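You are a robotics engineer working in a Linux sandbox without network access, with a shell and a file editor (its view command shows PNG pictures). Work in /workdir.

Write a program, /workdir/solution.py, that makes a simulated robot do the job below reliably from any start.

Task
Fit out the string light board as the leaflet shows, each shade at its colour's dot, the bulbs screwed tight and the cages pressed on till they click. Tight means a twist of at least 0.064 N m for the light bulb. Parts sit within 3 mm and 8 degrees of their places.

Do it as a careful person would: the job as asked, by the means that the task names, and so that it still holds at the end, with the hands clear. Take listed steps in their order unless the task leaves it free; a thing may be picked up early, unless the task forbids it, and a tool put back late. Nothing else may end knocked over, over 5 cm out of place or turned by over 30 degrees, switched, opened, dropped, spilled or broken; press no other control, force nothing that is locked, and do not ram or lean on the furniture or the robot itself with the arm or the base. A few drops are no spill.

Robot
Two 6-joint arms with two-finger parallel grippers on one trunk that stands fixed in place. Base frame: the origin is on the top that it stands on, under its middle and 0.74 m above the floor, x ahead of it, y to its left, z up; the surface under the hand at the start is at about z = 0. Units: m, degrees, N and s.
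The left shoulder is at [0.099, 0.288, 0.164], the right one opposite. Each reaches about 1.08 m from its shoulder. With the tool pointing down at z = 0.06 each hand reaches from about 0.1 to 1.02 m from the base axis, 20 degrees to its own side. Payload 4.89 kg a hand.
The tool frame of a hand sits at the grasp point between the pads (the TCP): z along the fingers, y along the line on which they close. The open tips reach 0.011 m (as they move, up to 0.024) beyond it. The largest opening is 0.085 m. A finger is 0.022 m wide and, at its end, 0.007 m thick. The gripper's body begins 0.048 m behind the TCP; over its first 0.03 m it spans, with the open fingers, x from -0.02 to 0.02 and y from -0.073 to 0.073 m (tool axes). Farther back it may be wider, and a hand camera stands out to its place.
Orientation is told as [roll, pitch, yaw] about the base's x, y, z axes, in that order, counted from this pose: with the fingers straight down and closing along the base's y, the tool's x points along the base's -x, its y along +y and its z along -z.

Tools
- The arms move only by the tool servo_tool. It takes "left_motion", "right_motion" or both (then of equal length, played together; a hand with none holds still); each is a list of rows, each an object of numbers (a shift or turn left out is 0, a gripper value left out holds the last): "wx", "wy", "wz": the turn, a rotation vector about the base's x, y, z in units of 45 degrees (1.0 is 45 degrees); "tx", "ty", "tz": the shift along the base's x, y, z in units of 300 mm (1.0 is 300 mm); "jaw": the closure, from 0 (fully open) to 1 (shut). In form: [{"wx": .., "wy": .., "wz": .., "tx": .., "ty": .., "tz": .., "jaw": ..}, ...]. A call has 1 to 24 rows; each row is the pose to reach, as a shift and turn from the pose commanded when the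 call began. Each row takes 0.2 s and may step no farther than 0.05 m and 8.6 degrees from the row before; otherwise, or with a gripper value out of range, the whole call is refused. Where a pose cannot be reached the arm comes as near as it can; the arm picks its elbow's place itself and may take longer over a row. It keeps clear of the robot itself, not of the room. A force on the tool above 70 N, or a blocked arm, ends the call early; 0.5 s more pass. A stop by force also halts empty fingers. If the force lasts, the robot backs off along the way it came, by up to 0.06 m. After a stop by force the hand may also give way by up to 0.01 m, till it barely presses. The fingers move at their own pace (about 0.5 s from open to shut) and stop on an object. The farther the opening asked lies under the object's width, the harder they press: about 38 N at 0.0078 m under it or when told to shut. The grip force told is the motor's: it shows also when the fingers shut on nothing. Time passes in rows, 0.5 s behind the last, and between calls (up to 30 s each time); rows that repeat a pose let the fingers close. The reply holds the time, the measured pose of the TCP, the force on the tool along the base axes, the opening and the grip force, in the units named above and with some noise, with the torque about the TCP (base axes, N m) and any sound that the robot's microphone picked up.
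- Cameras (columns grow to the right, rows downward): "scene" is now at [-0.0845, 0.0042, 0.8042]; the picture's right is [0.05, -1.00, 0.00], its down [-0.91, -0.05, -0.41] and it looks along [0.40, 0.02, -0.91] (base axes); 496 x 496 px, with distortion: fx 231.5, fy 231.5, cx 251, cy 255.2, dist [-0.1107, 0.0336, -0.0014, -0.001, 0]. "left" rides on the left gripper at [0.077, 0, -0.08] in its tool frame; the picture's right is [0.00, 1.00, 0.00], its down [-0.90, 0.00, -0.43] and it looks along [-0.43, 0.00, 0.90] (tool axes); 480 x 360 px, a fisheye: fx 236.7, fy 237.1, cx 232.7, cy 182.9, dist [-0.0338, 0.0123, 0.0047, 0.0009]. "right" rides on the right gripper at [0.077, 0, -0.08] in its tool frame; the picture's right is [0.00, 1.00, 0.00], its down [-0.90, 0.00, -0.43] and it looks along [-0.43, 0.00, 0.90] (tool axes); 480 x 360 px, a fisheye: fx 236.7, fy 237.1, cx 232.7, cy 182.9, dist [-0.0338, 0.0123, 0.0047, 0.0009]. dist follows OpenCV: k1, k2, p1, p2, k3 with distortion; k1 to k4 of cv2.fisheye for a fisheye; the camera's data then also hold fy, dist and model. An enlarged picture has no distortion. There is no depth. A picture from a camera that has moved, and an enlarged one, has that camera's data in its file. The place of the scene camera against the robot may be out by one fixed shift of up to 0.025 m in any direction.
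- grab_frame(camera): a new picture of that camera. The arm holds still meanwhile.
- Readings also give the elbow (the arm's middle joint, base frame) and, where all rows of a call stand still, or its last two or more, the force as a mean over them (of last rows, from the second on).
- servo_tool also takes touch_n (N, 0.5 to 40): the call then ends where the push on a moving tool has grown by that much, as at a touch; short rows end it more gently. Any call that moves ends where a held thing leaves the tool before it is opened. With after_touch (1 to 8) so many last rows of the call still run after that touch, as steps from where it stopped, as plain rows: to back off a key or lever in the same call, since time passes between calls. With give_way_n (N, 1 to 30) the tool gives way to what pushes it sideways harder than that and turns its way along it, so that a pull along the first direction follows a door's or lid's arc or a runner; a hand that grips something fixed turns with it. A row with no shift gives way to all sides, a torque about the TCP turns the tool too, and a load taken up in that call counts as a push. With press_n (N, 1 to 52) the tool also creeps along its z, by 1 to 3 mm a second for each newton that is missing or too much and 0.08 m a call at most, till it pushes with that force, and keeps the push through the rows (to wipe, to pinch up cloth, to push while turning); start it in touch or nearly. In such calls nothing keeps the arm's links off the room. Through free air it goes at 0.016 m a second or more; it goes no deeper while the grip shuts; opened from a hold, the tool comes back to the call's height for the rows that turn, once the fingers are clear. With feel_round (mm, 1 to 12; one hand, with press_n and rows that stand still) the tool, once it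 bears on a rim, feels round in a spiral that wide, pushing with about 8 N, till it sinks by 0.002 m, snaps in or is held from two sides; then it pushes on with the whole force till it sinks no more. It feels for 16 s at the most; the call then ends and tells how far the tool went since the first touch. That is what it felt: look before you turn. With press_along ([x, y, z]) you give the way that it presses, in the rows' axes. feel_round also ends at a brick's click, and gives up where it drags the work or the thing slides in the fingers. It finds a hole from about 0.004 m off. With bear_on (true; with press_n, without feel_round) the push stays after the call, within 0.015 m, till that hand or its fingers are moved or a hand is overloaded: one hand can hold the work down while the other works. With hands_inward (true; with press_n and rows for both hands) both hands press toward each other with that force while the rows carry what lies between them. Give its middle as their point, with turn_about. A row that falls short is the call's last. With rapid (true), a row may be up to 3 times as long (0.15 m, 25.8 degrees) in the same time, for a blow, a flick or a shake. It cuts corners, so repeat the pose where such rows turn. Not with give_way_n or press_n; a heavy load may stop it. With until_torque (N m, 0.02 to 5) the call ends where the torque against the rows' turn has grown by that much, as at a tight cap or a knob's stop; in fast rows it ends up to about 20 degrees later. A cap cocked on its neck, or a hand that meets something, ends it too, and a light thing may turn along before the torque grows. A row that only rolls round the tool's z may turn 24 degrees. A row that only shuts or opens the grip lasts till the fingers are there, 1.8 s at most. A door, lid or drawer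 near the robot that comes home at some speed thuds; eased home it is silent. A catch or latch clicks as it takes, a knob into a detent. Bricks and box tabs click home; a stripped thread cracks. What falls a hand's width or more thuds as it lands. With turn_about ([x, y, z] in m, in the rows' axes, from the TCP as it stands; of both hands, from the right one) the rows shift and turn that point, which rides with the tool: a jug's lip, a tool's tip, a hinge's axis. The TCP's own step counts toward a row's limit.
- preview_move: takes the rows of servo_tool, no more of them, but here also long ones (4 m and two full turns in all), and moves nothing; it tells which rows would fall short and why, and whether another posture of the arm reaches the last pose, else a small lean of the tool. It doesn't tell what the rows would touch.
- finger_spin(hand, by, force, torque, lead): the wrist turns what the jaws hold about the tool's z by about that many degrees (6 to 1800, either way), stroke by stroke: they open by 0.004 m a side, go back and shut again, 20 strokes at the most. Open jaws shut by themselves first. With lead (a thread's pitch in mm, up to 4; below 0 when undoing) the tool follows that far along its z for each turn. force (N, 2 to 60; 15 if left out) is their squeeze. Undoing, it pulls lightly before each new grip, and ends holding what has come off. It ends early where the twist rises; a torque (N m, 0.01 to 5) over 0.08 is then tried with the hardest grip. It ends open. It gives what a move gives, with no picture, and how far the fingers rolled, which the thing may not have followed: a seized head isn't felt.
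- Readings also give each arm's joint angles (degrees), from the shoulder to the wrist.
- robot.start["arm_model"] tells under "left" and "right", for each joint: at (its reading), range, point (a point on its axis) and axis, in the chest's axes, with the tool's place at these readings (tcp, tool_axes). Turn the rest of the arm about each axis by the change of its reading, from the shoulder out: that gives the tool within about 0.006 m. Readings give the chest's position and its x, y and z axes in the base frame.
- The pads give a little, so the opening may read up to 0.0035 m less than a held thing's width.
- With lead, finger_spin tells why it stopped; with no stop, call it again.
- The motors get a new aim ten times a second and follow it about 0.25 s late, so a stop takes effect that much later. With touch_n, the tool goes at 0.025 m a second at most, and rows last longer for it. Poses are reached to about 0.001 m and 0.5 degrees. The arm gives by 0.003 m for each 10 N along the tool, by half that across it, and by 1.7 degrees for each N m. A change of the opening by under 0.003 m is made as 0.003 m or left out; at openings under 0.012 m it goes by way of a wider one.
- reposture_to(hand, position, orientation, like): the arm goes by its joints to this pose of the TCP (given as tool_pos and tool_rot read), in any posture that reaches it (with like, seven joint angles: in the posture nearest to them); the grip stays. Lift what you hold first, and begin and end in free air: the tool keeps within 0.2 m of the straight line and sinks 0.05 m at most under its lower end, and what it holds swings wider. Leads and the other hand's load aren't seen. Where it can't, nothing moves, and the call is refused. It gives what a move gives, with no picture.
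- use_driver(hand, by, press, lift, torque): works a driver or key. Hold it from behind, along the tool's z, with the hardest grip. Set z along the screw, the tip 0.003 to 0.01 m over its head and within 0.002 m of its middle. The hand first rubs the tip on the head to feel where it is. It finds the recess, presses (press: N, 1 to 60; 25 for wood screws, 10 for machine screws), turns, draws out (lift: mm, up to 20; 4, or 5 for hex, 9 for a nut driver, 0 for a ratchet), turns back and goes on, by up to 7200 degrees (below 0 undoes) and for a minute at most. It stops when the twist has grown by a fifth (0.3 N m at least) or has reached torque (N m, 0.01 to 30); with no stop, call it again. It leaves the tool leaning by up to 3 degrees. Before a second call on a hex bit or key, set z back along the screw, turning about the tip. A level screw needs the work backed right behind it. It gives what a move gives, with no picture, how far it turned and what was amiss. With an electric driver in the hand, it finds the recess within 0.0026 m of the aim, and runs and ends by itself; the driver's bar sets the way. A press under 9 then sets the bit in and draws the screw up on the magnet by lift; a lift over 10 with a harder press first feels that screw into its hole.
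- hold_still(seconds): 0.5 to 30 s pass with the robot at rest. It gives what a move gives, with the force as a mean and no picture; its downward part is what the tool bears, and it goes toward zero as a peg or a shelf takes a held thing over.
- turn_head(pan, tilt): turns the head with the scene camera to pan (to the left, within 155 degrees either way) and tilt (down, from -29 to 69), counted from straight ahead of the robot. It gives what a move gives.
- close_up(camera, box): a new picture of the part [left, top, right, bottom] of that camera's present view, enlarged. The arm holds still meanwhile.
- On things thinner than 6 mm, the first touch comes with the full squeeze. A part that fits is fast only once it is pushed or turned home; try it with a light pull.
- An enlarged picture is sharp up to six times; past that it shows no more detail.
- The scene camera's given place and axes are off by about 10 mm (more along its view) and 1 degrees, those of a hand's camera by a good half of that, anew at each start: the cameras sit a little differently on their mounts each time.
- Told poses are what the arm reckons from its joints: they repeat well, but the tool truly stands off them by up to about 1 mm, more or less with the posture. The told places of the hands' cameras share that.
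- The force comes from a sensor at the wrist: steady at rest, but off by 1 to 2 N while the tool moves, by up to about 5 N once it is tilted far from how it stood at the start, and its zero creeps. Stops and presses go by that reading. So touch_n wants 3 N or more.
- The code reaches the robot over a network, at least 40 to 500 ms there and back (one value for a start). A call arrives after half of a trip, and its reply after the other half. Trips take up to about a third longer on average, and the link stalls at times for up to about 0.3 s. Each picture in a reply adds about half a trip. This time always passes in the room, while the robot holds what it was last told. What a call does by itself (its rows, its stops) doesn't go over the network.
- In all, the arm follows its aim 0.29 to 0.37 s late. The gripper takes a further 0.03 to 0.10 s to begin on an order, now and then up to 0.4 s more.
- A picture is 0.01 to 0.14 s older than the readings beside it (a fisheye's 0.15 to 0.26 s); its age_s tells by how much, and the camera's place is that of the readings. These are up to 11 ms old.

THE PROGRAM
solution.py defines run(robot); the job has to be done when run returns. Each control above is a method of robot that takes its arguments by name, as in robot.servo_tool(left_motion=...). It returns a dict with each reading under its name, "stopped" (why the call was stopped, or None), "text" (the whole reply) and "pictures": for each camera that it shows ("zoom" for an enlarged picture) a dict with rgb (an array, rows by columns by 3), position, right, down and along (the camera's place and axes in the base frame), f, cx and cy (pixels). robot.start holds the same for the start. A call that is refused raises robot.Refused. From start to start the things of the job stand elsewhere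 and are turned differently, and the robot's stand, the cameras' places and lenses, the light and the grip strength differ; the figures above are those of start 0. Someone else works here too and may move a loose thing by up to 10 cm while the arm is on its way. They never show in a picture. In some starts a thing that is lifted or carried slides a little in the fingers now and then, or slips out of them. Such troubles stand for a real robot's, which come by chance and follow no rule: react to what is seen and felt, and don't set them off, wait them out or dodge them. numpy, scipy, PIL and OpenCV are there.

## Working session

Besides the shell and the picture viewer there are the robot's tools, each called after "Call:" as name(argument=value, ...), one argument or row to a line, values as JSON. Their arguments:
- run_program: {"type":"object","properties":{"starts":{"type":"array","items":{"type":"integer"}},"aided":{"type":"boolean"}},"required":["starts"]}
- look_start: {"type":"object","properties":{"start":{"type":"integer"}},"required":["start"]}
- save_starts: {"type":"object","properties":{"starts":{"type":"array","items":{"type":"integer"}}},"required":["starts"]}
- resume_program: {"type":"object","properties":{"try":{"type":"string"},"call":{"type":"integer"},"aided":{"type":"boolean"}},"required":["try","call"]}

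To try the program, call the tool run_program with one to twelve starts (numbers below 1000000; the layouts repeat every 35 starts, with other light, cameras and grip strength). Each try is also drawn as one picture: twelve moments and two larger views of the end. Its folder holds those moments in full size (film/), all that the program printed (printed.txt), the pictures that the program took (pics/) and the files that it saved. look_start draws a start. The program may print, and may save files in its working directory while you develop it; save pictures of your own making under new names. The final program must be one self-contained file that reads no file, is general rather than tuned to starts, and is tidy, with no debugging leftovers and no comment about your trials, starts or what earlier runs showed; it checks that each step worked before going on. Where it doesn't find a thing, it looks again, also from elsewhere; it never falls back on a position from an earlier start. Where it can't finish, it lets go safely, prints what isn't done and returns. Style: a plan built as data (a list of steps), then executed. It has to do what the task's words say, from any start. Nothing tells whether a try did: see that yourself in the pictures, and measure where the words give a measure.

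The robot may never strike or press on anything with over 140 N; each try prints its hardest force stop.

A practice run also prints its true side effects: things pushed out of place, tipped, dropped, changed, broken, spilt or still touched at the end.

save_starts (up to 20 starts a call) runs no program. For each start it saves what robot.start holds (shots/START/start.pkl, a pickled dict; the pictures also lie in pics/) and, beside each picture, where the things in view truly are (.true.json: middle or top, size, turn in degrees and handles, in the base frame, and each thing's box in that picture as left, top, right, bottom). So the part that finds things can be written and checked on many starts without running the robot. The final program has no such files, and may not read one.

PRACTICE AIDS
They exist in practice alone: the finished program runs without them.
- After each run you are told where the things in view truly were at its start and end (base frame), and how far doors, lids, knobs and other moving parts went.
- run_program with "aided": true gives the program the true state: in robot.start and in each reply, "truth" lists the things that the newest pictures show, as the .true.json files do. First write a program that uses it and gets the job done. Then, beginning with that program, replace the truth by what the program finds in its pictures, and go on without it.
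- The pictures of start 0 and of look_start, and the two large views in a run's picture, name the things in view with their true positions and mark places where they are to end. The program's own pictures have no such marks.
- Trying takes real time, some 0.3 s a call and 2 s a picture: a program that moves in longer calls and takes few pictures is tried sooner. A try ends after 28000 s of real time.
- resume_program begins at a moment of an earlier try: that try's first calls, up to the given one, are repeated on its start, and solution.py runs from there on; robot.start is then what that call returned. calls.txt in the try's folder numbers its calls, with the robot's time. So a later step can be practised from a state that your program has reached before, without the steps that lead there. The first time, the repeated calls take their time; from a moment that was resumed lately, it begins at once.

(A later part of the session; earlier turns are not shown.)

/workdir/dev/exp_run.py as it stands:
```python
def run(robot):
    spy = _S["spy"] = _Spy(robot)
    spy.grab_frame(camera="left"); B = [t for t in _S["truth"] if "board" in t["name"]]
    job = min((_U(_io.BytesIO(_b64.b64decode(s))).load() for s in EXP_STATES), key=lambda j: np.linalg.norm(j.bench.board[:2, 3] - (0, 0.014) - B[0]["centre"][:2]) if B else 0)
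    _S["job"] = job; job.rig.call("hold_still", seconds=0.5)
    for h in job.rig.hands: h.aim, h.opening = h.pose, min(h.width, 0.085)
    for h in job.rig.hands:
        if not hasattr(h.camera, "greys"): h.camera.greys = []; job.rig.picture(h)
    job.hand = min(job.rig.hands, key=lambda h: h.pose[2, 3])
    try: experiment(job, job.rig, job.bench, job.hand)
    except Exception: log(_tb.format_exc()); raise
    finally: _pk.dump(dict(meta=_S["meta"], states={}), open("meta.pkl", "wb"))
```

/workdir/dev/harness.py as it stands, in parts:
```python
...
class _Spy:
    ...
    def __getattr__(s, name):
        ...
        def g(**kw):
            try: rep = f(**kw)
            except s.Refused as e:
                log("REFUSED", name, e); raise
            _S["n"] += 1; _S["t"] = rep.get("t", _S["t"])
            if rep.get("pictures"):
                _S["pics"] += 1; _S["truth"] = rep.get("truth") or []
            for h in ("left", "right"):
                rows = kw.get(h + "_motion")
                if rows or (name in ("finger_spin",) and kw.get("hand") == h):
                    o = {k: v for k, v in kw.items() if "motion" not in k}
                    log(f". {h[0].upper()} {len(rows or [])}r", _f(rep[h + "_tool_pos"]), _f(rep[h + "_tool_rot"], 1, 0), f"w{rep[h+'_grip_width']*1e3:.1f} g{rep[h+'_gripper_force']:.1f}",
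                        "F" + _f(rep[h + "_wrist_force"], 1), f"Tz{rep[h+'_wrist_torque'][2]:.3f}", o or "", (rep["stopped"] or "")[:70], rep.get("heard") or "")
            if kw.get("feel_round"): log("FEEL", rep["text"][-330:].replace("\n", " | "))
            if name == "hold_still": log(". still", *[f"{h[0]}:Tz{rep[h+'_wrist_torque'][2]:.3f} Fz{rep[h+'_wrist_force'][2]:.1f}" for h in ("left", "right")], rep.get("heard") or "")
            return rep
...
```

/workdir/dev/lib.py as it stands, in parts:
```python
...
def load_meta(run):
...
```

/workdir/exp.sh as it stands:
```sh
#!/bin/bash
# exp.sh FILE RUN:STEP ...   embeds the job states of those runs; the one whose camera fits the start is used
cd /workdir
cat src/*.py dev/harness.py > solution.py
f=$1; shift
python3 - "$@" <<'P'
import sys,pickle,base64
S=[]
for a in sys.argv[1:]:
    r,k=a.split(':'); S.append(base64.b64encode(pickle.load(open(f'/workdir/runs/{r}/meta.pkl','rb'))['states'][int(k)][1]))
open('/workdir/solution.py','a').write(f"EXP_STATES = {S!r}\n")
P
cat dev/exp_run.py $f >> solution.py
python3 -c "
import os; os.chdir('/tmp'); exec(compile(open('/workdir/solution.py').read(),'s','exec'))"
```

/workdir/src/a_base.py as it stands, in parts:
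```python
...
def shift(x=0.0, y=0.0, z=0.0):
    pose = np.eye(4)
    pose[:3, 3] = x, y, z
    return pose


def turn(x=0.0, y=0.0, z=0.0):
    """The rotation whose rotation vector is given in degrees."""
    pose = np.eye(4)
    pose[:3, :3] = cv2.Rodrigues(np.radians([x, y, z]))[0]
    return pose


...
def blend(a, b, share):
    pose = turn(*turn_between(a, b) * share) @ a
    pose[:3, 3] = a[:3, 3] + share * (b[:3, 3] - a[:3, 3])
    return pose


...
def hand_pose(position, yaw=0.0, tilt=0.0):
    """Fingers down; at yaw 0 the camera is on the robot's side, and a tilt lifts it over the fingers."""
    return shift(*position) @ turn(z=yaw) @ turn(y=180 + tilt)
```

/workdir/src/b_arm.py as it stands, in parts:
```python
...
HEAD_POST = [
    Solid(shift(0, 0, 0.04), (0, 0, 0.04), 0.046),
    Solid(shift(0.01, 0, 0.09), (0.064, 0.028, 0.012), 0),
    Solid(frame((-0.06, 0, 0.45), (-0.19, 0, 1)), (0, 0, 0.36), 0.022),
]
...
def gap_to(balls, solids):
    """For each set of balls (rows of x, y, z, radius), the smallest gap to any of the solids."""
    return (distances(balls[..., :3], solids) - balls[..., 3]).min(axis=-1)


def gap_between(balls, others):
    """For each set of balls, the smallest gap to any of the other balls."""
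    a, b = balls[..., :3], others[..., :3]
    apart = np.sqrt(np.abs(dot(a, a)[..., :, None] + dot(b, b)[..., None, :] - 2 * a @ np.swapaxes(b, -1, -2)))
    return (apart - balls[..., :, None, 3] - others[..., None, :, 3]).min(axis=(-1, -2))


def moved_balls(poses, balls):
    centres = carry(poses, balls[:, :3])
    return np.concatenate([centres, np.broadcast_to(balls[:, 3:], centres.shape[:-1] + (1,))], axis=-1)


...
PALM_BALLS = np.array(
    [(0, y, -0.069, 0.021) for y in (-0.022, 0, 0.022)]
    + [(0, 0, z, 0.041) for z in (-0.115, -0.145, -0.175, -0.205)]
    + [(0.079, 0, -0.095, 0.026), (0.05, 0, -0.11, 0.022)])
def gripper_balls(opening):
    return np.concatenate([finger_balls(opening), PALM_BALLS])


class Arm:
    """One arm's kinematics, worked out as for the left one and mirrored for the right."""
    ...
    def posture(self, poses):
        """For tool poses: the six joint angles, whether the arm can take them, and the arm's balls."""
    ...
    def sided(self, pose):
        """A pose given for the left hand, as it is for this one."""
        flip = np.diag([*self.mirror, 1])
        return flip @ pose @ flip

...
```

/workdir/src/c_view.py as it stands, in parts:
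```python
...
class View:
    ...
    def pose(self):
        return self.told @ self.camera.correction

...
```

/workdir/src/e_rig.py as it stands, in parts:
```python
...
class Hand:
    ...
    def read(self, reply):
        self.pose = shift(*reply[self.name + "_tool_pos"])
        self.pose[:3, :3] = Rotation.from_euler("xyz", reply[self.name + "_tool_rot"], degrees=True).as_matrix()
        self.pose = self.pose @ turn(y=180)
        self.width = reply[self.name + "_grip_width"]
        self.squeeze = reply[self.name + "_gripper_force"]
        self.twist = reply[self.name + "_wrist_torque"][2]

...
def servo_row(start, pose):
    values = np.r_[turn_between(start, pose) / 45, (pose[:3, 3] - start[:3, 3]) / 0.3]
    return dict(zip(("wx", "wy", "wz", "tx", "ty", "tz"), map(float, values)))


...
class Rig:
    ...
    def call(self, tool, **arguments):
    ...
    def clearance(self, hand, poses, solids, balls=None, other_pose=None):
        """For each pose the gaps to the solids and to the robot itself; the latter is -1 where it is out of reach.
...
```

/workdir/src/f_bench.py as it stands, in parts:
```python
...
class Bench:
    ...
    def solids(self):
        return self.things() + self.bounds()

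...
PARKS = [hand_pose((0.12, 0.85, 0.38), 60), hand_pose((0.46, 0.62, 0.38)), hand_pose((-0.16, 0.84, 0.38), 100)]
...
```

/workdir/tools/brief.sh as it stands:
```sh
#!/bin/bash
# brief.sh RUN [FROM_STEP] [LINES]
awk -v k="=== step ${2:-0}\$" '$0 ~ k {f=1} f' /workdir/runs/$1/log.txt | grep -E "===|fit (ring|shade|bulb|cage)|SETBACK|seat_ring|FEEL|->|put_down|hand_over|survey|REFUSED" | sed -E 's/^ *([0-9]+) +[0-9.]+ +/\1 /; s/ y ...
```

View /tmp/m.png

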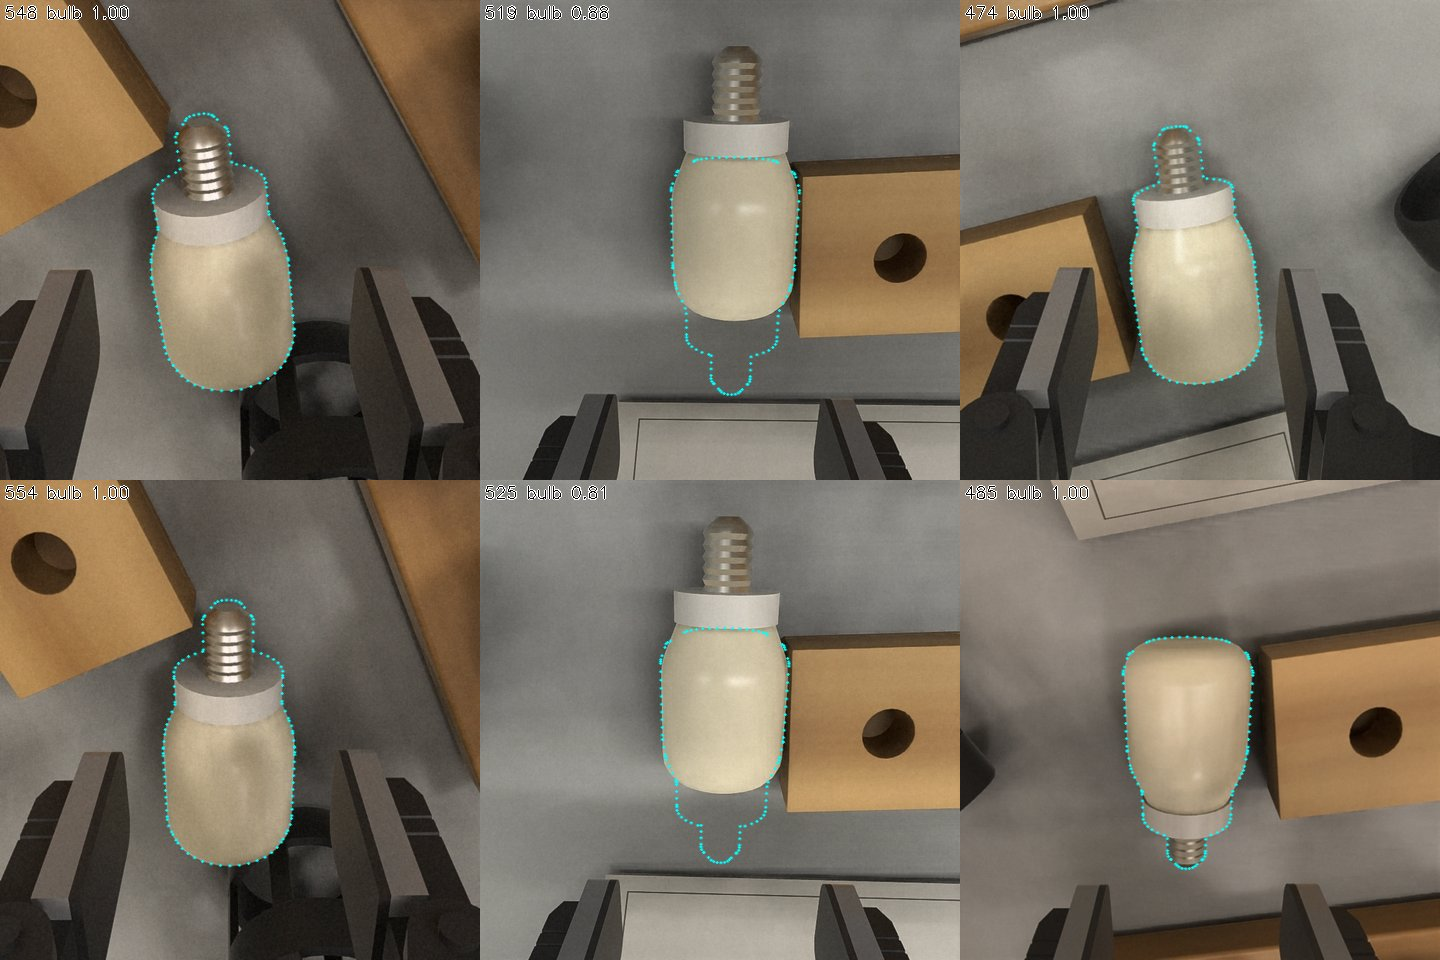

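```bash
cd /workdir && for s in 14; do echo "#### $s"; grep -n -m1 -B22 -A42 "SETBACK stopped" runs/025_start$s/log.txt | grep -v "loose" | cut -d- -f2- | sed -E 's/ +/ /g' | cut -c1-150; done; grep -m1 -A50 "SETBACK the left arm fell" runs/025_start14/log.txt | grep -v "loose" | sed -E 's/ +/ /g' | cut -c1-150 | head -14
```

```text
#### 14
 63 108.6 === step 0
 63 108.6 put_on ring 0
 63 108.6 fetch 
 63 108.6 pick left part(219,-13,4) tilt0 gap28.1 open54 cost0.0 cpu0.6
 64 125.8 . L 4r (218.3,-13.0,90.4) (0,0,-170) w54.3 g0.1 F(0.3,-0.3,0.3) Tz0.000 
 64 125.8 sight_part 
 65 125.8 fit ring sup0.97 at(219.5,-14.8,4.0) tilt1.3 moved(0.5,-1.8,-0.0) err(-0.5,-0.8,-0.0) tilt0 yaw140.0
 65 125.8 pick left part(220,-15,4) tilt0 gap29.9 open54 cost0.0 cpu0.1
 66 127.3 . L 1r (218.3,-13.0,90.4) (0,0,-170) w54.3 g0.1 F(0.2,-0.3,0.1) Tz0.000 
 66 127.3 close_on 
 67 128.3 . L 1r (219.7,-14.0,89.4) (-0,-0,-170) w54.3 g0.0 F(0.3,0.2,0.4) Tz0.010 
 68 131.7 . L 2r (219.8,-14.5,24.7) (-0,-0,-170) w54.3 g0.1 F(0.4,0.0,0.7) Tz0.020 {'touch_n': 6} 
 69 133.6 . L 3r (219.7,-14.4,25.5) (-0,-0,-170) w24.0 g3.1 F(-0.2,0.6,3.0) Tz0.010 
 70 135.2 . L 4r (219.8,-14.2,69.9) (-0,-0,-170) w23.5 g3.3 F(0.3,0.0,-0.2) Tz-0.010 
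 70 135.2 line_up 
 71 138.2 . L 24r (248.8,3.4,124.5) (-0,-0,-122) w22.4 g0.0 F(-0.4,0.1,0.3) Tz0.010 stopped in row 11 (left hand): the held thing left the tool; the c
80: 71 138.2 SETBACK stopped in row 11 (left hand): the held thing left the tool; the commanded pose is now the measured one
 71 138.2 recover 
 72 140.3 . L 6r (248.7,3.7,174.5) (-0,-0,-122) w22.4 g0.1 F(0.5,-0.1,-0.4) Tz-0.030 
 72 140.3 put_on ring 0
 72 140.3 inspect 
 73 145.3 . L 21r (321.4,50.3,102.5) (0,0,0) w22.4 g0.1 F(0.3,0.0,0.4) Tz0.010 
 74 145.3 fit board sup0.98 moved(0.2,0.3) 0.03deg
 74 145.3 sits ring 0
 74 145.3 fit ring sup0.06 at(320.6,50.6,46.8) tilt25.3 moved(-0.2,0.1,-2.2) err(80.6,51.6,42.8) tilt0 yaw152.0
 74 145.3 -> False
 74 145.3 fetch 
 74 145.3 survey 
 75 149.8 . L 15r (319.8,599.6,320.3) (0,25,0) w85.3 g0.1 F(-0.1,0.8,0.0) Tz0.040 
 77 152.3 . L 7r (420.0,419.9,339.8) (-0,15,-0) w85.3 g0.0 F(0.1,1.2,0.3) Tz0.020 
 79 154.6 . L 6r (519.8,260.0,359.9) (-0,15,0) w85.3 g0.0 F(-0.3,0.9,0.1) Tz0.030 
 81 157.2 . L 6r (420.2,120.2,340.5) (0,15,0) w85.3 g0.1 F(0.1,1.0,-0.3) Tz0.020 
 83 159.5 . L 6r (279.8,120.2,279.7) (-0,25,0) w85.3 g0.0 F(0.1,1.2,0.1) Tz0.060 
 85 162.0 . L 7r (330.1,329.3,280.2) (0,30,0) w85.3 g0.0 F(-0.3,0.8,-0.4) Tz0.040 
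 87 166.2 . L 15r (119.7,850.6,379.9) (0,0,60) w85.3 g0.0 F(0.4,-0.1,0.2) Tz0.000 
 88 169.2 . R 11r (320.2,-599.9,319.9) (0,25,0) w85.3 g0.0 F(0.0,-1.4,0.7) Tz-0.100 
 90 171.8 . R 7r (419.7,-419.9,339.9) (0,15,-0) w85.3 g0.1 F(-0.1,-1.4,-0.1) Tz-0.070 
 92 174.1 . R 6r (519.8,-260.3,359.8) (0,15,0) w85.3 g0.1 F(0.2,-0.9,0.3) Tz-0.060 
 94 176.4 . R 6r (420.0,-119.6,340.2) (0,15,0) w85.3 g0.1 F(0.6,-1.0,0.5) Tz-0.070 
 96 178.8 . R 6r (279.9,-120.7,280.1) (-0,25,-0) w85.3 g0.0 F(0.3,-1.2,0.2) Tz-0.110 
 98 181.3 . R 7r (329.6,-329.5,279.8) (0,30,0) w85.3 g0.0 F(-0.2,-1.3,-0.2) Tz-0.130 
 99 181.3 missing [0, 0, 0, 0, 0, 0, 0, 0] clutter 17
 207 391.8 SETBACK the left arm fell short
 207 391.8 recover 
 208 392.8 . L 6r (320.6,-274.7,107.5) (4,-19,64) w26.7 g0.1 F(0.1,0.1,0.2) Tz0.000 
 208 392.8 put_on ring 4
 208 392.8 inspect 
 209 393.9 . L 14r (320.6,-274.7,107.5) (4,-19,64) w26.7 g0.0 F(0.3,0.1,0.1) Tz0.020 
 209 393.9 SETBACK the left arm fell short
 209 393.9 recover 
 210 394.9 . L 6r (320.6,-274.7,107.5) (4,-19,64) w26.7 g0.1 F(0.3,0.2,0.4) Tz0.010 
 210 394.9 put_on ring 4
 210 394.9 inspect 
 211 395.9 . L 14r (320.6,-274.7,107.5) (4,-19,64) w26.7 g0.2 F(0.1,0.0,0.2) Tz0.010 
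 211 395.9 SETBACK the left arm fell short
 211 395.9 recover 
```

```bash
cd /workdir && grep -m1 -B22 "SETBACK the left arm fell" runs/025_start14/log.txt | grep -v "loose" | sed -E 's/ +/ /g' | cut -c1-150; grep -E "^ *(20[6-9]|21[0-9]|22[0-9])\b" runs/025_start14/calls.txt | cut -c1-200 | head -8; grep -m3 -A12 "stand_clear" runs/025_start14/log.txt | sed -E 's/ +/ /g' | cut -c1-150 | head -14
```

```text
 196 370.7 sight_load 
 196 370.7 fit ring sup0.72 at(321.0,-261.7,73.5) tilt0.2 moved(-0.0,-0.0,0.2) err(1.0,0.3,0.5) tilt0 yaw151.0
 196 370.7 grasp (-0.0,-0.0,21.0) (0.002,-0.000,-1.000)
 196 370.7 home_in (320.9,-261.4,87.0)
 197 372.2 . L 2r (320.9,-261.7,86.6) (0,0,-0) w23.5 g3.3 F(0.5,0.0,0.6) Tz0.010 
 197 372.2 let_go 
 198 374.1 . L 3r (320.9,-261.7,86.5) (0,0,-0) w37.5 g0.0 F(0.7,0.0,0.6) Tz0.010 
 199 375.3 . L 2r (320.6,-261.8,116.8) (0,0,-0) w37.5 g0.0 F(0.4,0.3,-0.3) Tz-0.010 
 199 375.3 inspect 
 200 376.7 . L 3r (321.1,-261.2,103.3) (-0,-0,0) w37.3 g0.0 F(0.1,-0.2,0.1) Tz0.010 
 201 376.7 fit board sup1.00 moved(0.0,0.4) 0.01deg
 201 376.7 sits ring 4
 201 376.7 fit ring sup0.83 at(321.6,-259.5,57.3) tilt27.2 moved(0.7,1.6,8.3) err(1.6,0.5,-0.7) tilt28 yaw150.0
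 201 376.7 -> False
 201 376.7 seat_ring high -90
 202 381.9 . L 18r (321.0,-267.3,112.1) (0,-25,90) w2.7 g0.1 F(0.0,0.3,0.1) Tz0.000 
 202 381.9 home_in (320.9,-263.2,102.2)
 203 383.1 . L 2r (320.7,-263.4,102.2) (-0,-25,90) w2.7 g0.1 F(0.3,0.4,0.8) Tz0.020 
 204 385.5 . L 8r (320.6,-257.7,89.4) (0,-25,90) w2.7 g0.1 F(0.3,0.6,0.5) Tz0.030 {'touch_n': 4} 
 205 388.9 . L 13r (320.7,-270.4,89.4) (0,-25,90) w2.7 g0.0 F(0.2,0.5,0.5) Tz0.000 {'touch_n': 8} 
 206 390.1 . L 2r (320.4,-279.9,109.2) (0,-25,90) w2.7 g0.0 F(0.4,0.6,0.2) Tz0.000 
 207 391.8 . L 12r (320.6,-274.8,107.5) (4,-19,64) w26.7 g0.0 F(0.3,0.2,0.0) Tz0.010 
 207 391.8 SETBACK the left arm fell short
206 390.1 s servo_tool
207 391.8 s servo_tool
208 392.8 s servo_tool
209 393.9 s servo_tool
210 394.9 s servo_tool
211 395.9 s servo_tool
212 397.0 s servo_tool
213 398.0 s servo_tool
 221 406.4 stand_clear 
 222 412.2 . L 24r (195.6,655.8,332.4) (0,-0,63) w26.7 g0.1 F(0.5,0.0,-0.3) Tz0.000 
 223 414.4 . L 7r (120.1,850.4,380.1) (-0,0,60) w26.7 g0.0 F(1.0,-0.1,-0.3) Tz0.000 
 223 414.4 === step 5
 223 414.4 put_on red 0
 223 414.4 fetch 
 223 414.4 pick right part(314,-564,8) tilt0 gap44.2 open76 cost0.0 cpu0.2
 224 417.9 . R 12r (314.1,-563.9,88.0) (0,-0,-60) w75.9 g0.0 F(-0.8,-0.3,0.3) Tz0.010 
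 224 417.9 sight_part 
 225 417.9 fit shade sup0.98 at(314.6,-564.9,8.4) tilt0.4 moved(0.6,-0.9,-0.1) err(0.6,1.1,-0.6) tilt0 yaw-80.0
 225 417.9 pick right part(315,-565,8) tilt0 gap45.1 open76 cost0.0 cpu0.2
 226 419.4 . R 1r (314.0,-564.0,88.0) (0,-0,-60) w75.9 g0.1 F(-0.7,-0.6,0.1) Tz0.010 
 226 419.4 close_on 
--
```

```bash
cd /workdir && cat > dev/x_stall.py <<'E'
def experiment(job, rig, bench, hand):
    r = rig.call("hold_still", seconds=0.5)
    print(r["left_joint angles"], r["right_joint angles"], hand.arm.posture(hand.pose[None])[0].round(0), rig.clearance(hand, hand.pose[None], bench.solids()))
    for d in (shift(z=0.02), shift(y=0.02), shift(y=-0.02), shift(x=0.02)):
        print(rig.call("preview_move", left_motion=[servo_row(hand.aim, d @ hand.aim)])["text"][:400])
    goal = hand_pose((0.321, -0.261, 0.104))
    rows = [servo_row(hand.aim, blend(hand.aim, goal, (k + 1) / 10)) for k in range(10)]
    print(rig.call("preview_move", left_motion=rows)["text"][:900])
    print(rig.call("servo_tool", left_motion=rows)["text"][:1200])
E
./exp.sh dev/x_stall.py 025_start14:4
```

```text
(no output)
```

Call:
resume_program(
  try="025_start14",
  call=207,
  aided=true,
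)

```text
start 14: the program crashed; ended at 395 s after 4 calls; force stops 0; side effects: none; picture: runs/026_start14/film.png
truly, at the start (base frame, m): light board middle [0.32, -0.12, 0.031], turned -90.0 degrees; sealing ring middle [0.22, -0.014, 0.004], turned 140.0 degrees; red shade middle [0.314, -0.566, 0.009], turned -80.0 degrees; sealing ring middle [0.07, -0.142, 0.004], turned -61.0 degrees; yellow shade middle [0.198, 0.079, 0.009], turned 5.0 degrees; sealing ring middle [0.137, -0.17, 0.004], turned -91.0 degrees; green shade middle [0.171, 0.179, 0.009], turned -78.0 degrees; sealing ring middle [0.203, -0.102, 0.004], turned -118.0 degrees; blue shade middle [0.197, -0.321, 0.009], turned -80.0 degrees; sealing ring middle [0.078, -0.224, 0.004], turned 147.0 degrees; pink shade middle [0.068, 0.253, 0.009], turned 47.0 degrees; light bulb middle [0.43, 0.016, 0.044], turned -96.0 degrees; bulb cage middle [0.285, 0.178, 0.025], turned -8.0 degrees; light bulb middle [0.424, -0.042, 0.044], turned -96.0 degrees; bulb cage middle [0.425, 0.298, 0.025], turned -138.0 degrees; light bulb middle [0.418, -0.1, 0.044], turned -96.0 degrees
truly, at the end (base frame, m): light board middle [0.32, -0.12, 0.031], turned -90.0 degrees; sealing ring middle [0.32, -0.029, 0.049], turned 149.0 degrees; red shade middle [0.314, -0.566, 0.009], turned -80.0 degrees; sealing ring middle [0.32, -0.106, 0.049], turned -90.0 degrees; yellow shade middle [0.198, 0.079, 0.009], turned 5.0 degrees; sealing ring middle [0.32, -0.185, 0.049], turned -90.0 degrees; green shade middle [0.171, 0.179, 0.009], turned -78.0 degrees; sealing ring middle [0.32, 0.05, 0.049], turned -100.0 degrees; blue shade middle [0.197, -0.321, 0.009], turned -80.0 degrees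; sealing ring middle [0.32, -0.261, 0.056], turned 143.0 degrees; pink shade middle [0.068, 0.253, 0.009], turned 47.0 degrees; light bulb middle [0.43, 0.016, 0.044], turned -96.0 degrees; light bulb middle [0.424, -0.042, 0.044], turned -96.0 degrees; light bulb middle [0.418, -0.1, 0.044], turned -96.0 degrees; bulb cage middle [0.408, 0.162, 0.025], turned 15.0 degrees; light bulb middle [0.412, -0.157, 0.044], turned -96.0 degrees
[63.0, 48.6, 0.0, 53.6, 87.2, 102.0, 129.2] [-100.0, -10.5, 0.0, 94.7, 84.3, 90.0, -40.3] [[ 63.  49.  54.  87. 102. 129.]] (array([0.02370238]), array([-0.00531932]))
Traceback (most recent call last):
  File "solution.py", line 1887, in run
    try: experiment(job, job.rig, job.bench, job.hand)
         ~~~~~~~~~~^^^^^^^^^^^^^^^^^^^^^^^^^^^^^^^^^^^
  File "solution.py", line 1894, in experiment
    print(rig.call("preview_move", left_motion=[servo_row(hand.aim, d @ hand.aim)])["text"][:400])
          ~~~~~~~~^^^^^^^^^^^^^^^^^^^^^^^^^^^^^^^^^^^^^^^^^^^^^^^^^^^^^^^^^^^^^^^^^
  File "solution.py", line 880, in call
    reply = getattr(self.robot, tool)(**arguments)
  File "solution.py", line 1759, in g
    log(f". {h[0].upper()} {len(rows or [])}r", _f(rep[h + "_tool_pos"]), _f(rep[h + "_tool_rot"], 1, 0), f"w{rep[h+'_grip_width']*1e3:.1f} g{rep[h+'_gripper_force']:.1f}",
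                                                   ~~~^^^^^^^^^^^^^^^^^
KeyError: 'left_tool_pos'
```

```bash
cd /workdir && sed -i 's/if rows or (name in ("finger_spin",) and kw.get("hand") == h):/if rows and name == "servo_tool":/' dev/harness.py && cat > /tmp/t2.py <<'E'
exec(open('/workdir/dev/lib.py').read())
A=Arm(1); B=Arm(-1)
def terms(pose,w=0.0267):
    poses=pose[None]; joints,able,arm=A.posture(poses); tool=moved_balls(poses,gripper_balls(w)); moving=np.concatenate([arm[:, 6:], tool], axis=1)
    P=B.sided(PARKS[0]); oa,ot=B.posture(P[None])[2][0],moved_balls(P,gripper_balls(0.085))
    return joints[0].round(0), np.round(1e3*np.ravel([gap_to(moving, HEAD_POST),gap_between(np.concatenate([arm[:, 3:], tool], axis=1), oa) - 0.03,gap_between(arm[:, 3:], ot) - 0.03,gap_between(np.concatenate([arm[:, -4:], tool], axis=1), arm[:, :Arm.NEAR_BASE]) - 0.022,gap_between(moved_balls(poses, PALM_BALLS[-2:]), arm[:, Arm.NEAR_BASE:-6])]))
def P(p,r):
    m=shift(*np.array(p)/1e3); m[:3,:3]=Rotation.from_euler('xyz',r,degrees=True).as_matrix(); return m@turn(y=180)
for p,r in (((320.4,-279.9,109.2),(0,-25,90)),((320.6,-274.8,107.5),(4,-19,64)),((321,-261,104),(0,0,0)),((321,-261,104),(0,0,45)),((321,-261,104),(0,0,64)),((321,-261,104),(0,0,90))): print(terms(P(p,r)))
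a,b=P((320.4,-279.9,109.2),(0,-25,90)),P((321,-261,104),(0,0,0))
for s in np.linspace(0,1,9): print(round(s,2),terms(blend(a,b,s)))
E
python3 /tmp/t2.py
```

```text
(array([ 63.,  55.,  40.,  73., 101., 155.]), array([ 73.,  -5., 379., 275., 169.]))
(array([ 63.,  49.,  54.,  87., 103., 129.]), array([ 82.,  -8., 400., 275., 171.]))
(array([ 58.,  37.,  76., 113.,  90.,  58.]), array([119.,  64., 489., 275., 164.]))
(array([ 58.,  37.,  76., 113.,  90., 103.]), array([119.,  30., 489., 275., 183.]))
(array([ 58.,  37.,  76., 113.,  90., 122.]), array([119.,  29., 489., 275., 186.]))
(array([ 58.,  37.,  76., 113.,  90., 148.]), array([119.,  49., 489., 275., 184.]))
0.0 (array([ 63.,  55.,  40.,  73., 101., 155.]), array([ 73.,  -5., 379., 275., 169.]))
0.12 (array([ 63.,  52.,  47.,  80., 102., 144.]), array([ 77.,  -7., 388., 275., 171.]))
0.25 (array([ 63.,  49.,  53.,  86., 102., 132.]), array([ 82.,  -6., 399., 275., 171.]))
0.38 (array([ 63.,  46.,  58.,  92., 102., 120.]), array([ 86.,  -5., 412., 275., 172.]))
0.5 (array([ 62.,  44.,  63.,  98., 100., 108.]), array([ 92.,   2., 426., 275., 171.]))
0.62 (array([ 62.,  42.,  67., 103.,  99.,  95.]), array([ 99.,  15., 441., 275., 170.]))
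0.75 (array([ 61.,  40.,  71., 108.,  96.,  83.]), array([106.,  32., 457., 275., 169.]))
0.88 (array([ 60.,  38.,  74., 111.,  93.,  71.]), array([113.,  48., 473., 275., 167.]))
1.0 (array([ 58.,  37.,  76., 113.,  90.,  58.]), array([119.,  64., 489., 275., 164.]))
```

```bash
cd /workdir && grep -m1 -B22 -A26 "SETBACK the shade caught" runs/025_start35/log.txt | grep -v "loose" | sed -E 's/ +/ /g' | cut -c1-190; echo; echo "board moves >1.5mm:"; for r in runs/025_start*; do awk -v r=${r##*start} '/=== step/{s=$NF} /FEEL/{f="FEEL"} /fit board/{match($0,/moved\([^)]*\)/); m=substr($0,RSTART+6,RLENGTH-7); split(m,a,","); if (sqrt(a[1]^2+a[2]^2)>2.5) printf "%s:s%s%s(%s) ", r,s,f,m; f=""}' $r/log.txt; echo; done
```

```text
 252 512.7 fit shade sup0.96 at(217.8,-53.2,8.4) tilt0.6 moved(1.8,0.8,-0.1) err(-0.2,-0.2,-0.6) tilt0 yaw46.0
 252 512.7 pick right part(218,-53,9) tilt0 gap44.8 open76 cost0.0 cpu0.1
 253 514.2 . R 1r (216.3,-53.8,87.7) (0,0,-1) w76.0 g0.1 F(-0.3,-0.4,-0.3) Tz0.000 
 253 514.2 close_on 
 254 515.3 . R 1r (218.3,-52.6,87.9) (0,0,-1) w76.0 g0.0 F(-0.4,0.2,-0.4) Tz-0.010 
 255 518.7 . R 2r (218.1,-52.9,23.1) (0,0,-1) w76.0 g0.2 F(0.4,-0.1,0.0) Tz0.020 {'touch_n': 6} 
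 256 520.6 . R 3r (218.1,-53.0,23.6) (0,0,-1) w56.3 g17.1 F(-0.8,-0.1,2.2) Tz-0.010 
 257 522.2 . R 4r (217.6,-53.5,68.3) (0,0,-1) w56.3 g16.8 F(-0.1,0.0,-1.2) Tz-0.020 
 257 522.2 line_up 
 258 525.1 . R 10r (336.9,-8.5,92.6) (-0,0,-2) w56.3 g16.6 F(-0.1,0.0,0.1) Tz0.000 
 259 525.1 fit board sup1.00 moved(0.3,0.0) 0.06deg
 259 525.1 sight_load 
 259 525.1 fit shade sup0.98 at(336.6,-9.5,77.4) tilt0.3 moved(-0.1,-0.9,-0.1) err(0.6,-0.5,0.4) tilt0 yaw44.0
 259 525.1 grasp (0.2,-0.0,15.2) (0.004,0.000,-1.000)
 259 525.1 home_in (336.8,-9.1,85.8)
 260 526.8 . R 2r (336.7,-8.5,91.2) (1,0,-1) w56.3 g17.2 F(-1.5,1.5,12.2) Tz0.000 
 261 528.0 . R 2r (337.2,-8.1,90.8) (0,0,-1) w56.3 g17.9 F(-2.2,1.2,23.9) Tz0.010 
 262 529.2 . R 2r (337.9,-8.2,90.2) (0,0,-1) w56.3 g17.7 F(-3.4,1.8,35.3) Tz0.020 
 262 529.2 lower 
 263 530.4 . R 1r (337.8,-8.2,91.1) (0,0,-1) w56.3 g17.9 F(-0.5,2.7,4.7) Tz0.000 {'touch_n': 4} stopped in row 1 (right hand): the force on the tool changed by as muc 
 264 547.5 . R 3r (338.2,-6.0,89.5) (-0,0,-5) w56.3 g17.5 F(0.7,-0.7,6.6) Tz0.010 {'press_n': 6, 'press_along': [0, 0, -1], 'feel_round': 4} 
 264 547.5 FEEL .8, 129.3, 90.2, 45.2] | right_elbow: [0.1159, -0.363, 0.5819] | right joints allow a turn about the tool's z of: [130.0, -220.0] | the right tool went since the first touch:
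 264 547.5 SETBACK the shade caught on the way down
 264 547.5 recover 
 265 549.5 . R 6r (337.3,-6.3,136.7) (-0,0,-4) w56.0 g17.2 F(0.2,0.3,-0.5) Tz0.010 
 265 549.5 put_on blue 3
 265 549.5 line_up 
 266 551.2 . R 4r (337.4,-8.5,92.5) (-0,0,-1) w56.0 g16.7 F(0.0,0.4,0.3) Tz-0.010 
 267 551.2 fit board sup1.00 moved(-1.2,0.4) -0.00deg
 267 551.2 sight_load 
 267 551.2 fit shade sup0.95 at(337.0,-9.4,77.3) tilt0.3 moved(-0.1,-0.9,-0.0) err(-0.0,-0.4,-0.7) tilt1 yaw44.0
 267 551.2 grasp (0.3,-0.0,15.3) (0.004,0.000,-1.000)
 267 551.2 home_in (335.6,-8.7,85.8)
 268 552.9 . R 2r (336.3,-7.4,90.1) (0,-0,-1) w56.3 g17.1 F(0.7,1.9,9.8) Tz0.020 
 269 554.1 . R 2r (336.5,-7.6,89.7) (0,0,-1) w56.3 g17.6 F(2.0,6.3,17.6) Tz0.030 
 270 555.4 . R 2r (336.7,-7.7,89.3) (0,-0,-1) w56.3 g16.8 F(2.4,8.5,26.4) Tz0.030 
 270 555.4 lower 
 271 556.5 . R 1r (336.8,-7.5,89.7) (1,-0,-1) w56.0 g17.6 F(0.0,1.5,3.5) Tz0.010 {'touch_n': 4} stopped in row 1 (right hand): the force on the tool changed by as muc 
 272 561.7 . R 3r (336.8,-5.6,89.6) (0,-0,-2) w56.0 g17.0 F(0.6,0.9,1.2) Tz0.020 {'press_n': 6, 'press_along': [0, 0, -1], 'feel_round': 4} stopped in row 3 (right hand): it sank and bears a
 272 561.7 FEEL 0, -210.0] | the right tool went since the first touch: [0.0002, 0.0017, 0.0] | chest position: [0.0001, 0.0, 0.164] | chest axes: [[1.0, 0.0, 0.0], [0.0, 1.0, 0.0], [0.0, 0.
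 272 561.7 SETBACK the shade caught on the way down
 272 561.7 recover 
 273 563.8 . R 6r (336.2,-5.6,139.6) (0,-0,-2) w56.0 g16.8 F(0.2,-0.1,-1.0) Tz-0.010 
 273 563.8 put_down 
 274 567.1 . R 12r (150.1,179.8,64.6) (0,0,0) w56.0 g17.3 F(0.1,0.0,-0.6) Tz0.000 
 275 569.5 . R 1r (150.3,180.0,25.0) (0,0,0) w56.0 g16.5 F(0.1,-0.8,-0.1) Tz0.010 {'touch_n': 4} 
 275 569.5 let_go 
 276 571.4 . R 3r (150.3,180.1,25.0) (-0,0,0) w70.4 g0.0 F(-0.3,-0.4,0.2) Tz0.010 
 277 572.6 . R 2r (151.1,180.3,55.3) (-0,0,0) w70.4 g0.1 F(0.0,-0.6,-0.2) Tz-0.020 

board moves >1.5mm:

13:s14FEEL(-0.4,2.7) 13:s18FEEL(-0.3,2.9) 
14:s14FEEL(-0.8,2.7) 14:s16(-0.5,2.9) 
15:s10FEEL(1.7,3.7) 

17:s13(2.0,-2.1) 

19:s12FEEL(-0.3,3.8) 
35:s1(-0.3,-2.5) 35:s8FEEL(-2.1,-3.3) 35:s9(0.0,2.6) 35:s26(0.3,-2.6) 35:s28(0.1,2.7) 
37:s9(-1.1,2.7) 37:s12FEEL(-0.5,4.3) 37:s14FEEL(0.0,3.1) 37:s16FEEL(-2.2,5.1) 37:s18(0.7,-2.5) 37:s24(0.1,-2.7) 

44:s9(-2.6,-1.0) 44:s14(-2.7,-0.8) 44:s22(2.7,1.3) 44:s24(-2.8,-1.3) 44:s26(2.5,1.3) 44:s28(-2.3,-1.1) 
```

```bash
cd /workdir && tools/brief.sh 025_start35 3 9; awk '$1>=277 && $1<=300' runs/025_start35/log.txt | grep -v loose | sed -E 's/ +/ /g' | cut -c1-150 | head -60; python3 - <<'E'
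exec(open('/workdir/dev/lib.py').read())
M=load_meta('025_start35')
for m in M:
    if m['n'] in (259,267): print(m['n'],[(t['name'],t['centre'],t.get('tilt')) for t in m['truth'] if abs(t['centre'][1]+0.009)<0.03 and abs(t['centre'][0]-0.337)<0.03])
E
```

```text
143 === step 3
146 fit ring sup1.00 at(139.2,-5.1,3.7) tilt1.5 mv(0.2,-2.1,-0.3) err(-0.8,-2.1,-0.3) tilt0
154 fit ring sup0.56 at(336.1,-8.2,69.6) tilt0.1 mv(-0.0,0.0,-3.4) err(3.1,-0.2,-3.4) tilt0
161 fit ring sup0.45 at(336.7,-8.1,49.4) tilt23.3 mv(-0.0,0.2,0.3) err(6.7,0.9,-7.6) tilt40
161 -> True
161 === step 4
164 fit ring sup1.00 at(102.4,59.5,4.2) tilt1.5 mv(0.4,-1.5,0.2) err(-0.6,-1.5,0.2) tilt0
172 fit ring sup0.66 at(334.3,-86.2,69.0) tilt0.3 mv(-0.0,-0.4,-4.0) err(3.3,-0.2,-4.0) tilt0
179 fit ring sup0.56 at(333.8,-87.8,51.7) tilt28.5 mv(-1.3,-1.6,2.6) err(3.8,-0.8,-6.3) tilt39
 277 572.6 . R 2r (151.1,180.3,55.3) (-0,0,0) w70.4 g0.1 F(0.0,-0.6,-0.2) Tz-0.020 
 277 572.6 put_on blue 3
 277 572.6 inspect 
 278 575.1 . R 8r (336.0,-8.8,120.0) (0,0,-1) w70.4 g0.1 F(-0.4,-0.3,-1.1) Tz0.000 
 279 575.1 fit board sup1.00 moved(-0.3,0.3) 0.01deg
 279 575.1 sits blue 3
 279 575.1 fit shade sup0.00 at(335.0,-8.4,61.8) tilt0.0 moved(0.0,0.0,0.0) err(-2.0,-77.4,-0.2) tilt0 yaw-95.0
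 279 575.1 -> False
 279 575.1 fetch 
 279 575.1 pick right part(150,180,10) tilt0 gap102.7 open76 cost0.0 cpu0.1
 280 578.4 . R 8r (149.3,180.2,89.3) (-0,-0,-2) w76.5 g0.0 F(0.3,0.1,-0.2) Tz0.000 
 280 578.4 sight_part 
 281 578.4 fit shade sup0.93 at(150.0,178.7,8.2) tilt0.5 moved(-0.0,-1.4,-1.5) err(-0.0,-0.3,-0.8) tilt0 yaw45.0
 281 578.4 pick right part(150,179,8) tilt0 gap102.0 open76 cost0.0 cpu0.1
 282 580.0 . R 1r (149.5,180.1,89.2) (-0,-0,-2) w76.5 g0.0 F(0.2,0.0,-0.3) Tz0.000 
 282 580.0 close_on 
 283 581.0 . R 1r (149.4,179.1,88.2) (0,-0,-2) w76.5 g0.0 F(-0.2,-0.2,-0.3) Tz-0.020 
 284 584.4 . R 2r (149.8,178.5,23.4) (-0,-0,-2) w76.5 g0.0 F(-0.2,-0.4,0.4) Tz0.000 {'touch_n': 6} 
 285 586.7 . R 3r (149.9,178.5,23.8) (0,-0,-2) w56.3 g20.7 F(-0.4,-0.1,0.3) Tz0.010 
 286 588.1 . R 3r (149.6,178.2,68.4) (0,-0,-2) w56.3 g21.0 F(0.3,-0.3,-0.4) Tz-0.010 
 286 588.1 line_up 
 287 592.4 . R 16r (335.2,-8.9,93.5) (0,-0,-1) w56.3 g20.9 F(-0.3,-0.1,-0.3) Tz0.010 
 288 592.4 fit board sup1.00 moved(-0.2,-0.1) -0.01deg
 288 592.4 sight_load 
 288 592.4 fit shade sup0.96 at(335.3,-9.7,77.9) tilt0.4 moved(-0.1,-0.8,-0.3) err(0.3,-0.7,-0.1) tilt0 yaw45.0
 288 592.4 grasp (0.1,-0.0,15.6) (-0.002,0.000,-1.000)
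 288 592.4 home_in (334.9,-8.5,86.2)
 289 594.0 . R 2r (337.2,-6.7,89.5) (0,-0,-2) w56.3 g21.4 F(4.6,2.3,5.7) Tz0.010 
 290 595.3 . R 2r (336.2,-7.1,88.3) (1,-0,-2) w56.3 g20.4 F(8.7,6.1,9.6) Tz0.030 
 291 596.5 . R 2r (335.5,-8.0,87.0) (-0,-0,-1) w56.0 g21.5 F(8.5,8.1,11.9) Tz0.030 
 291 596.5 lower 
 292 597.7 . R 1r (332.2,-10.9,81.2) (-1,1,-2) w56.0 g21.2 F(0.4,0.6,-0.5) Tz-0.010 {'touch_n': 4} stopped in row 1 (right hand): the force on the too
 293 604.5 . R 3r (330.9,-10.6,77.5) (-1,1,-2) w56.0 g21.1 F(-0.4,0.9,0.1) Tz-0.010 {'press_n': 6, 'press_along': [0, 0, -1], 'feel_round': 4} stopped
 293 604.5 FEEL 210.0] | the right tool went since the first touch: [-0.0006, 0.0002, 0.0001] | chest position: [0.0001, 0.0, 0.164] | chest axes: [[1
 293 604.5 let_go 
 294 606.1 . R 3r (330.9,-10.7,77.5) (-1,1,-2) w70.4 g0.1 F(-0.2,0.2,-0.8) Tz0.000 
 295 607.4 . R 2r (331.2,-10.6,106.9) (-1,1,-2) w70.4 g0.1 F(0.0,-0.1,-0.5) Tz0.010 
 295 607.4 inspect 
 296 608.9 . R 3r (335.5,-8.1,119.7) (0,0,-1) w70.4 g0.0 F(-0.1,-0.2,-0.8) Tz0.000 
 297 608.9 fit board sup0.97 moved(-2.1,-3.3) -0.33deg
 297 608.9 sits blue 3
 297 608.9 fit shade sup0.96 at(331.2,-12.1,61.5) tilt1.4 moved(-1.1,-0.2,-0.2) err(0.2,-1.1,-0.5) tilt0 yaw44.0
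 297 608.9 -> True
 297 608.9 === step 9
 297 608.9 put_on pink 4
 297 608.9 fetch 
 297 608.9 pick left part(291,471,8) tilt15 gap25.3 open76 cost0.2 cpu0.5
 298 615.6 . R 24r (119.1,-850.5,380.1) (0,0,-60) w70.4 g0.1 F(0.6,-0.3,-0.7) Tz0.000 
 299 616.7 . R 1r (119.3,-850.3,380.1) (0,0,-60) w70.4 g0.1 F(0.3,-0.2,-0.7) Tz0.000 
 300 620.9 . L 17r (302.1,480.0,86.7) (0,15,40) w76.8 g0.0 F(-0.1,-0.6,0.9) Tz-0.020 
 300 620.9 sight_part 
259 [('blue shade', [0.336, -0.009, 0.077], 0), ('sealing ring', [0.33, -0.01, 0.057], 40)]
267 [('blue shade', [0.337, -0.009, 0.078], 1), ('sealing ring', [0.333, -0.01, 0.058], 34)]
```

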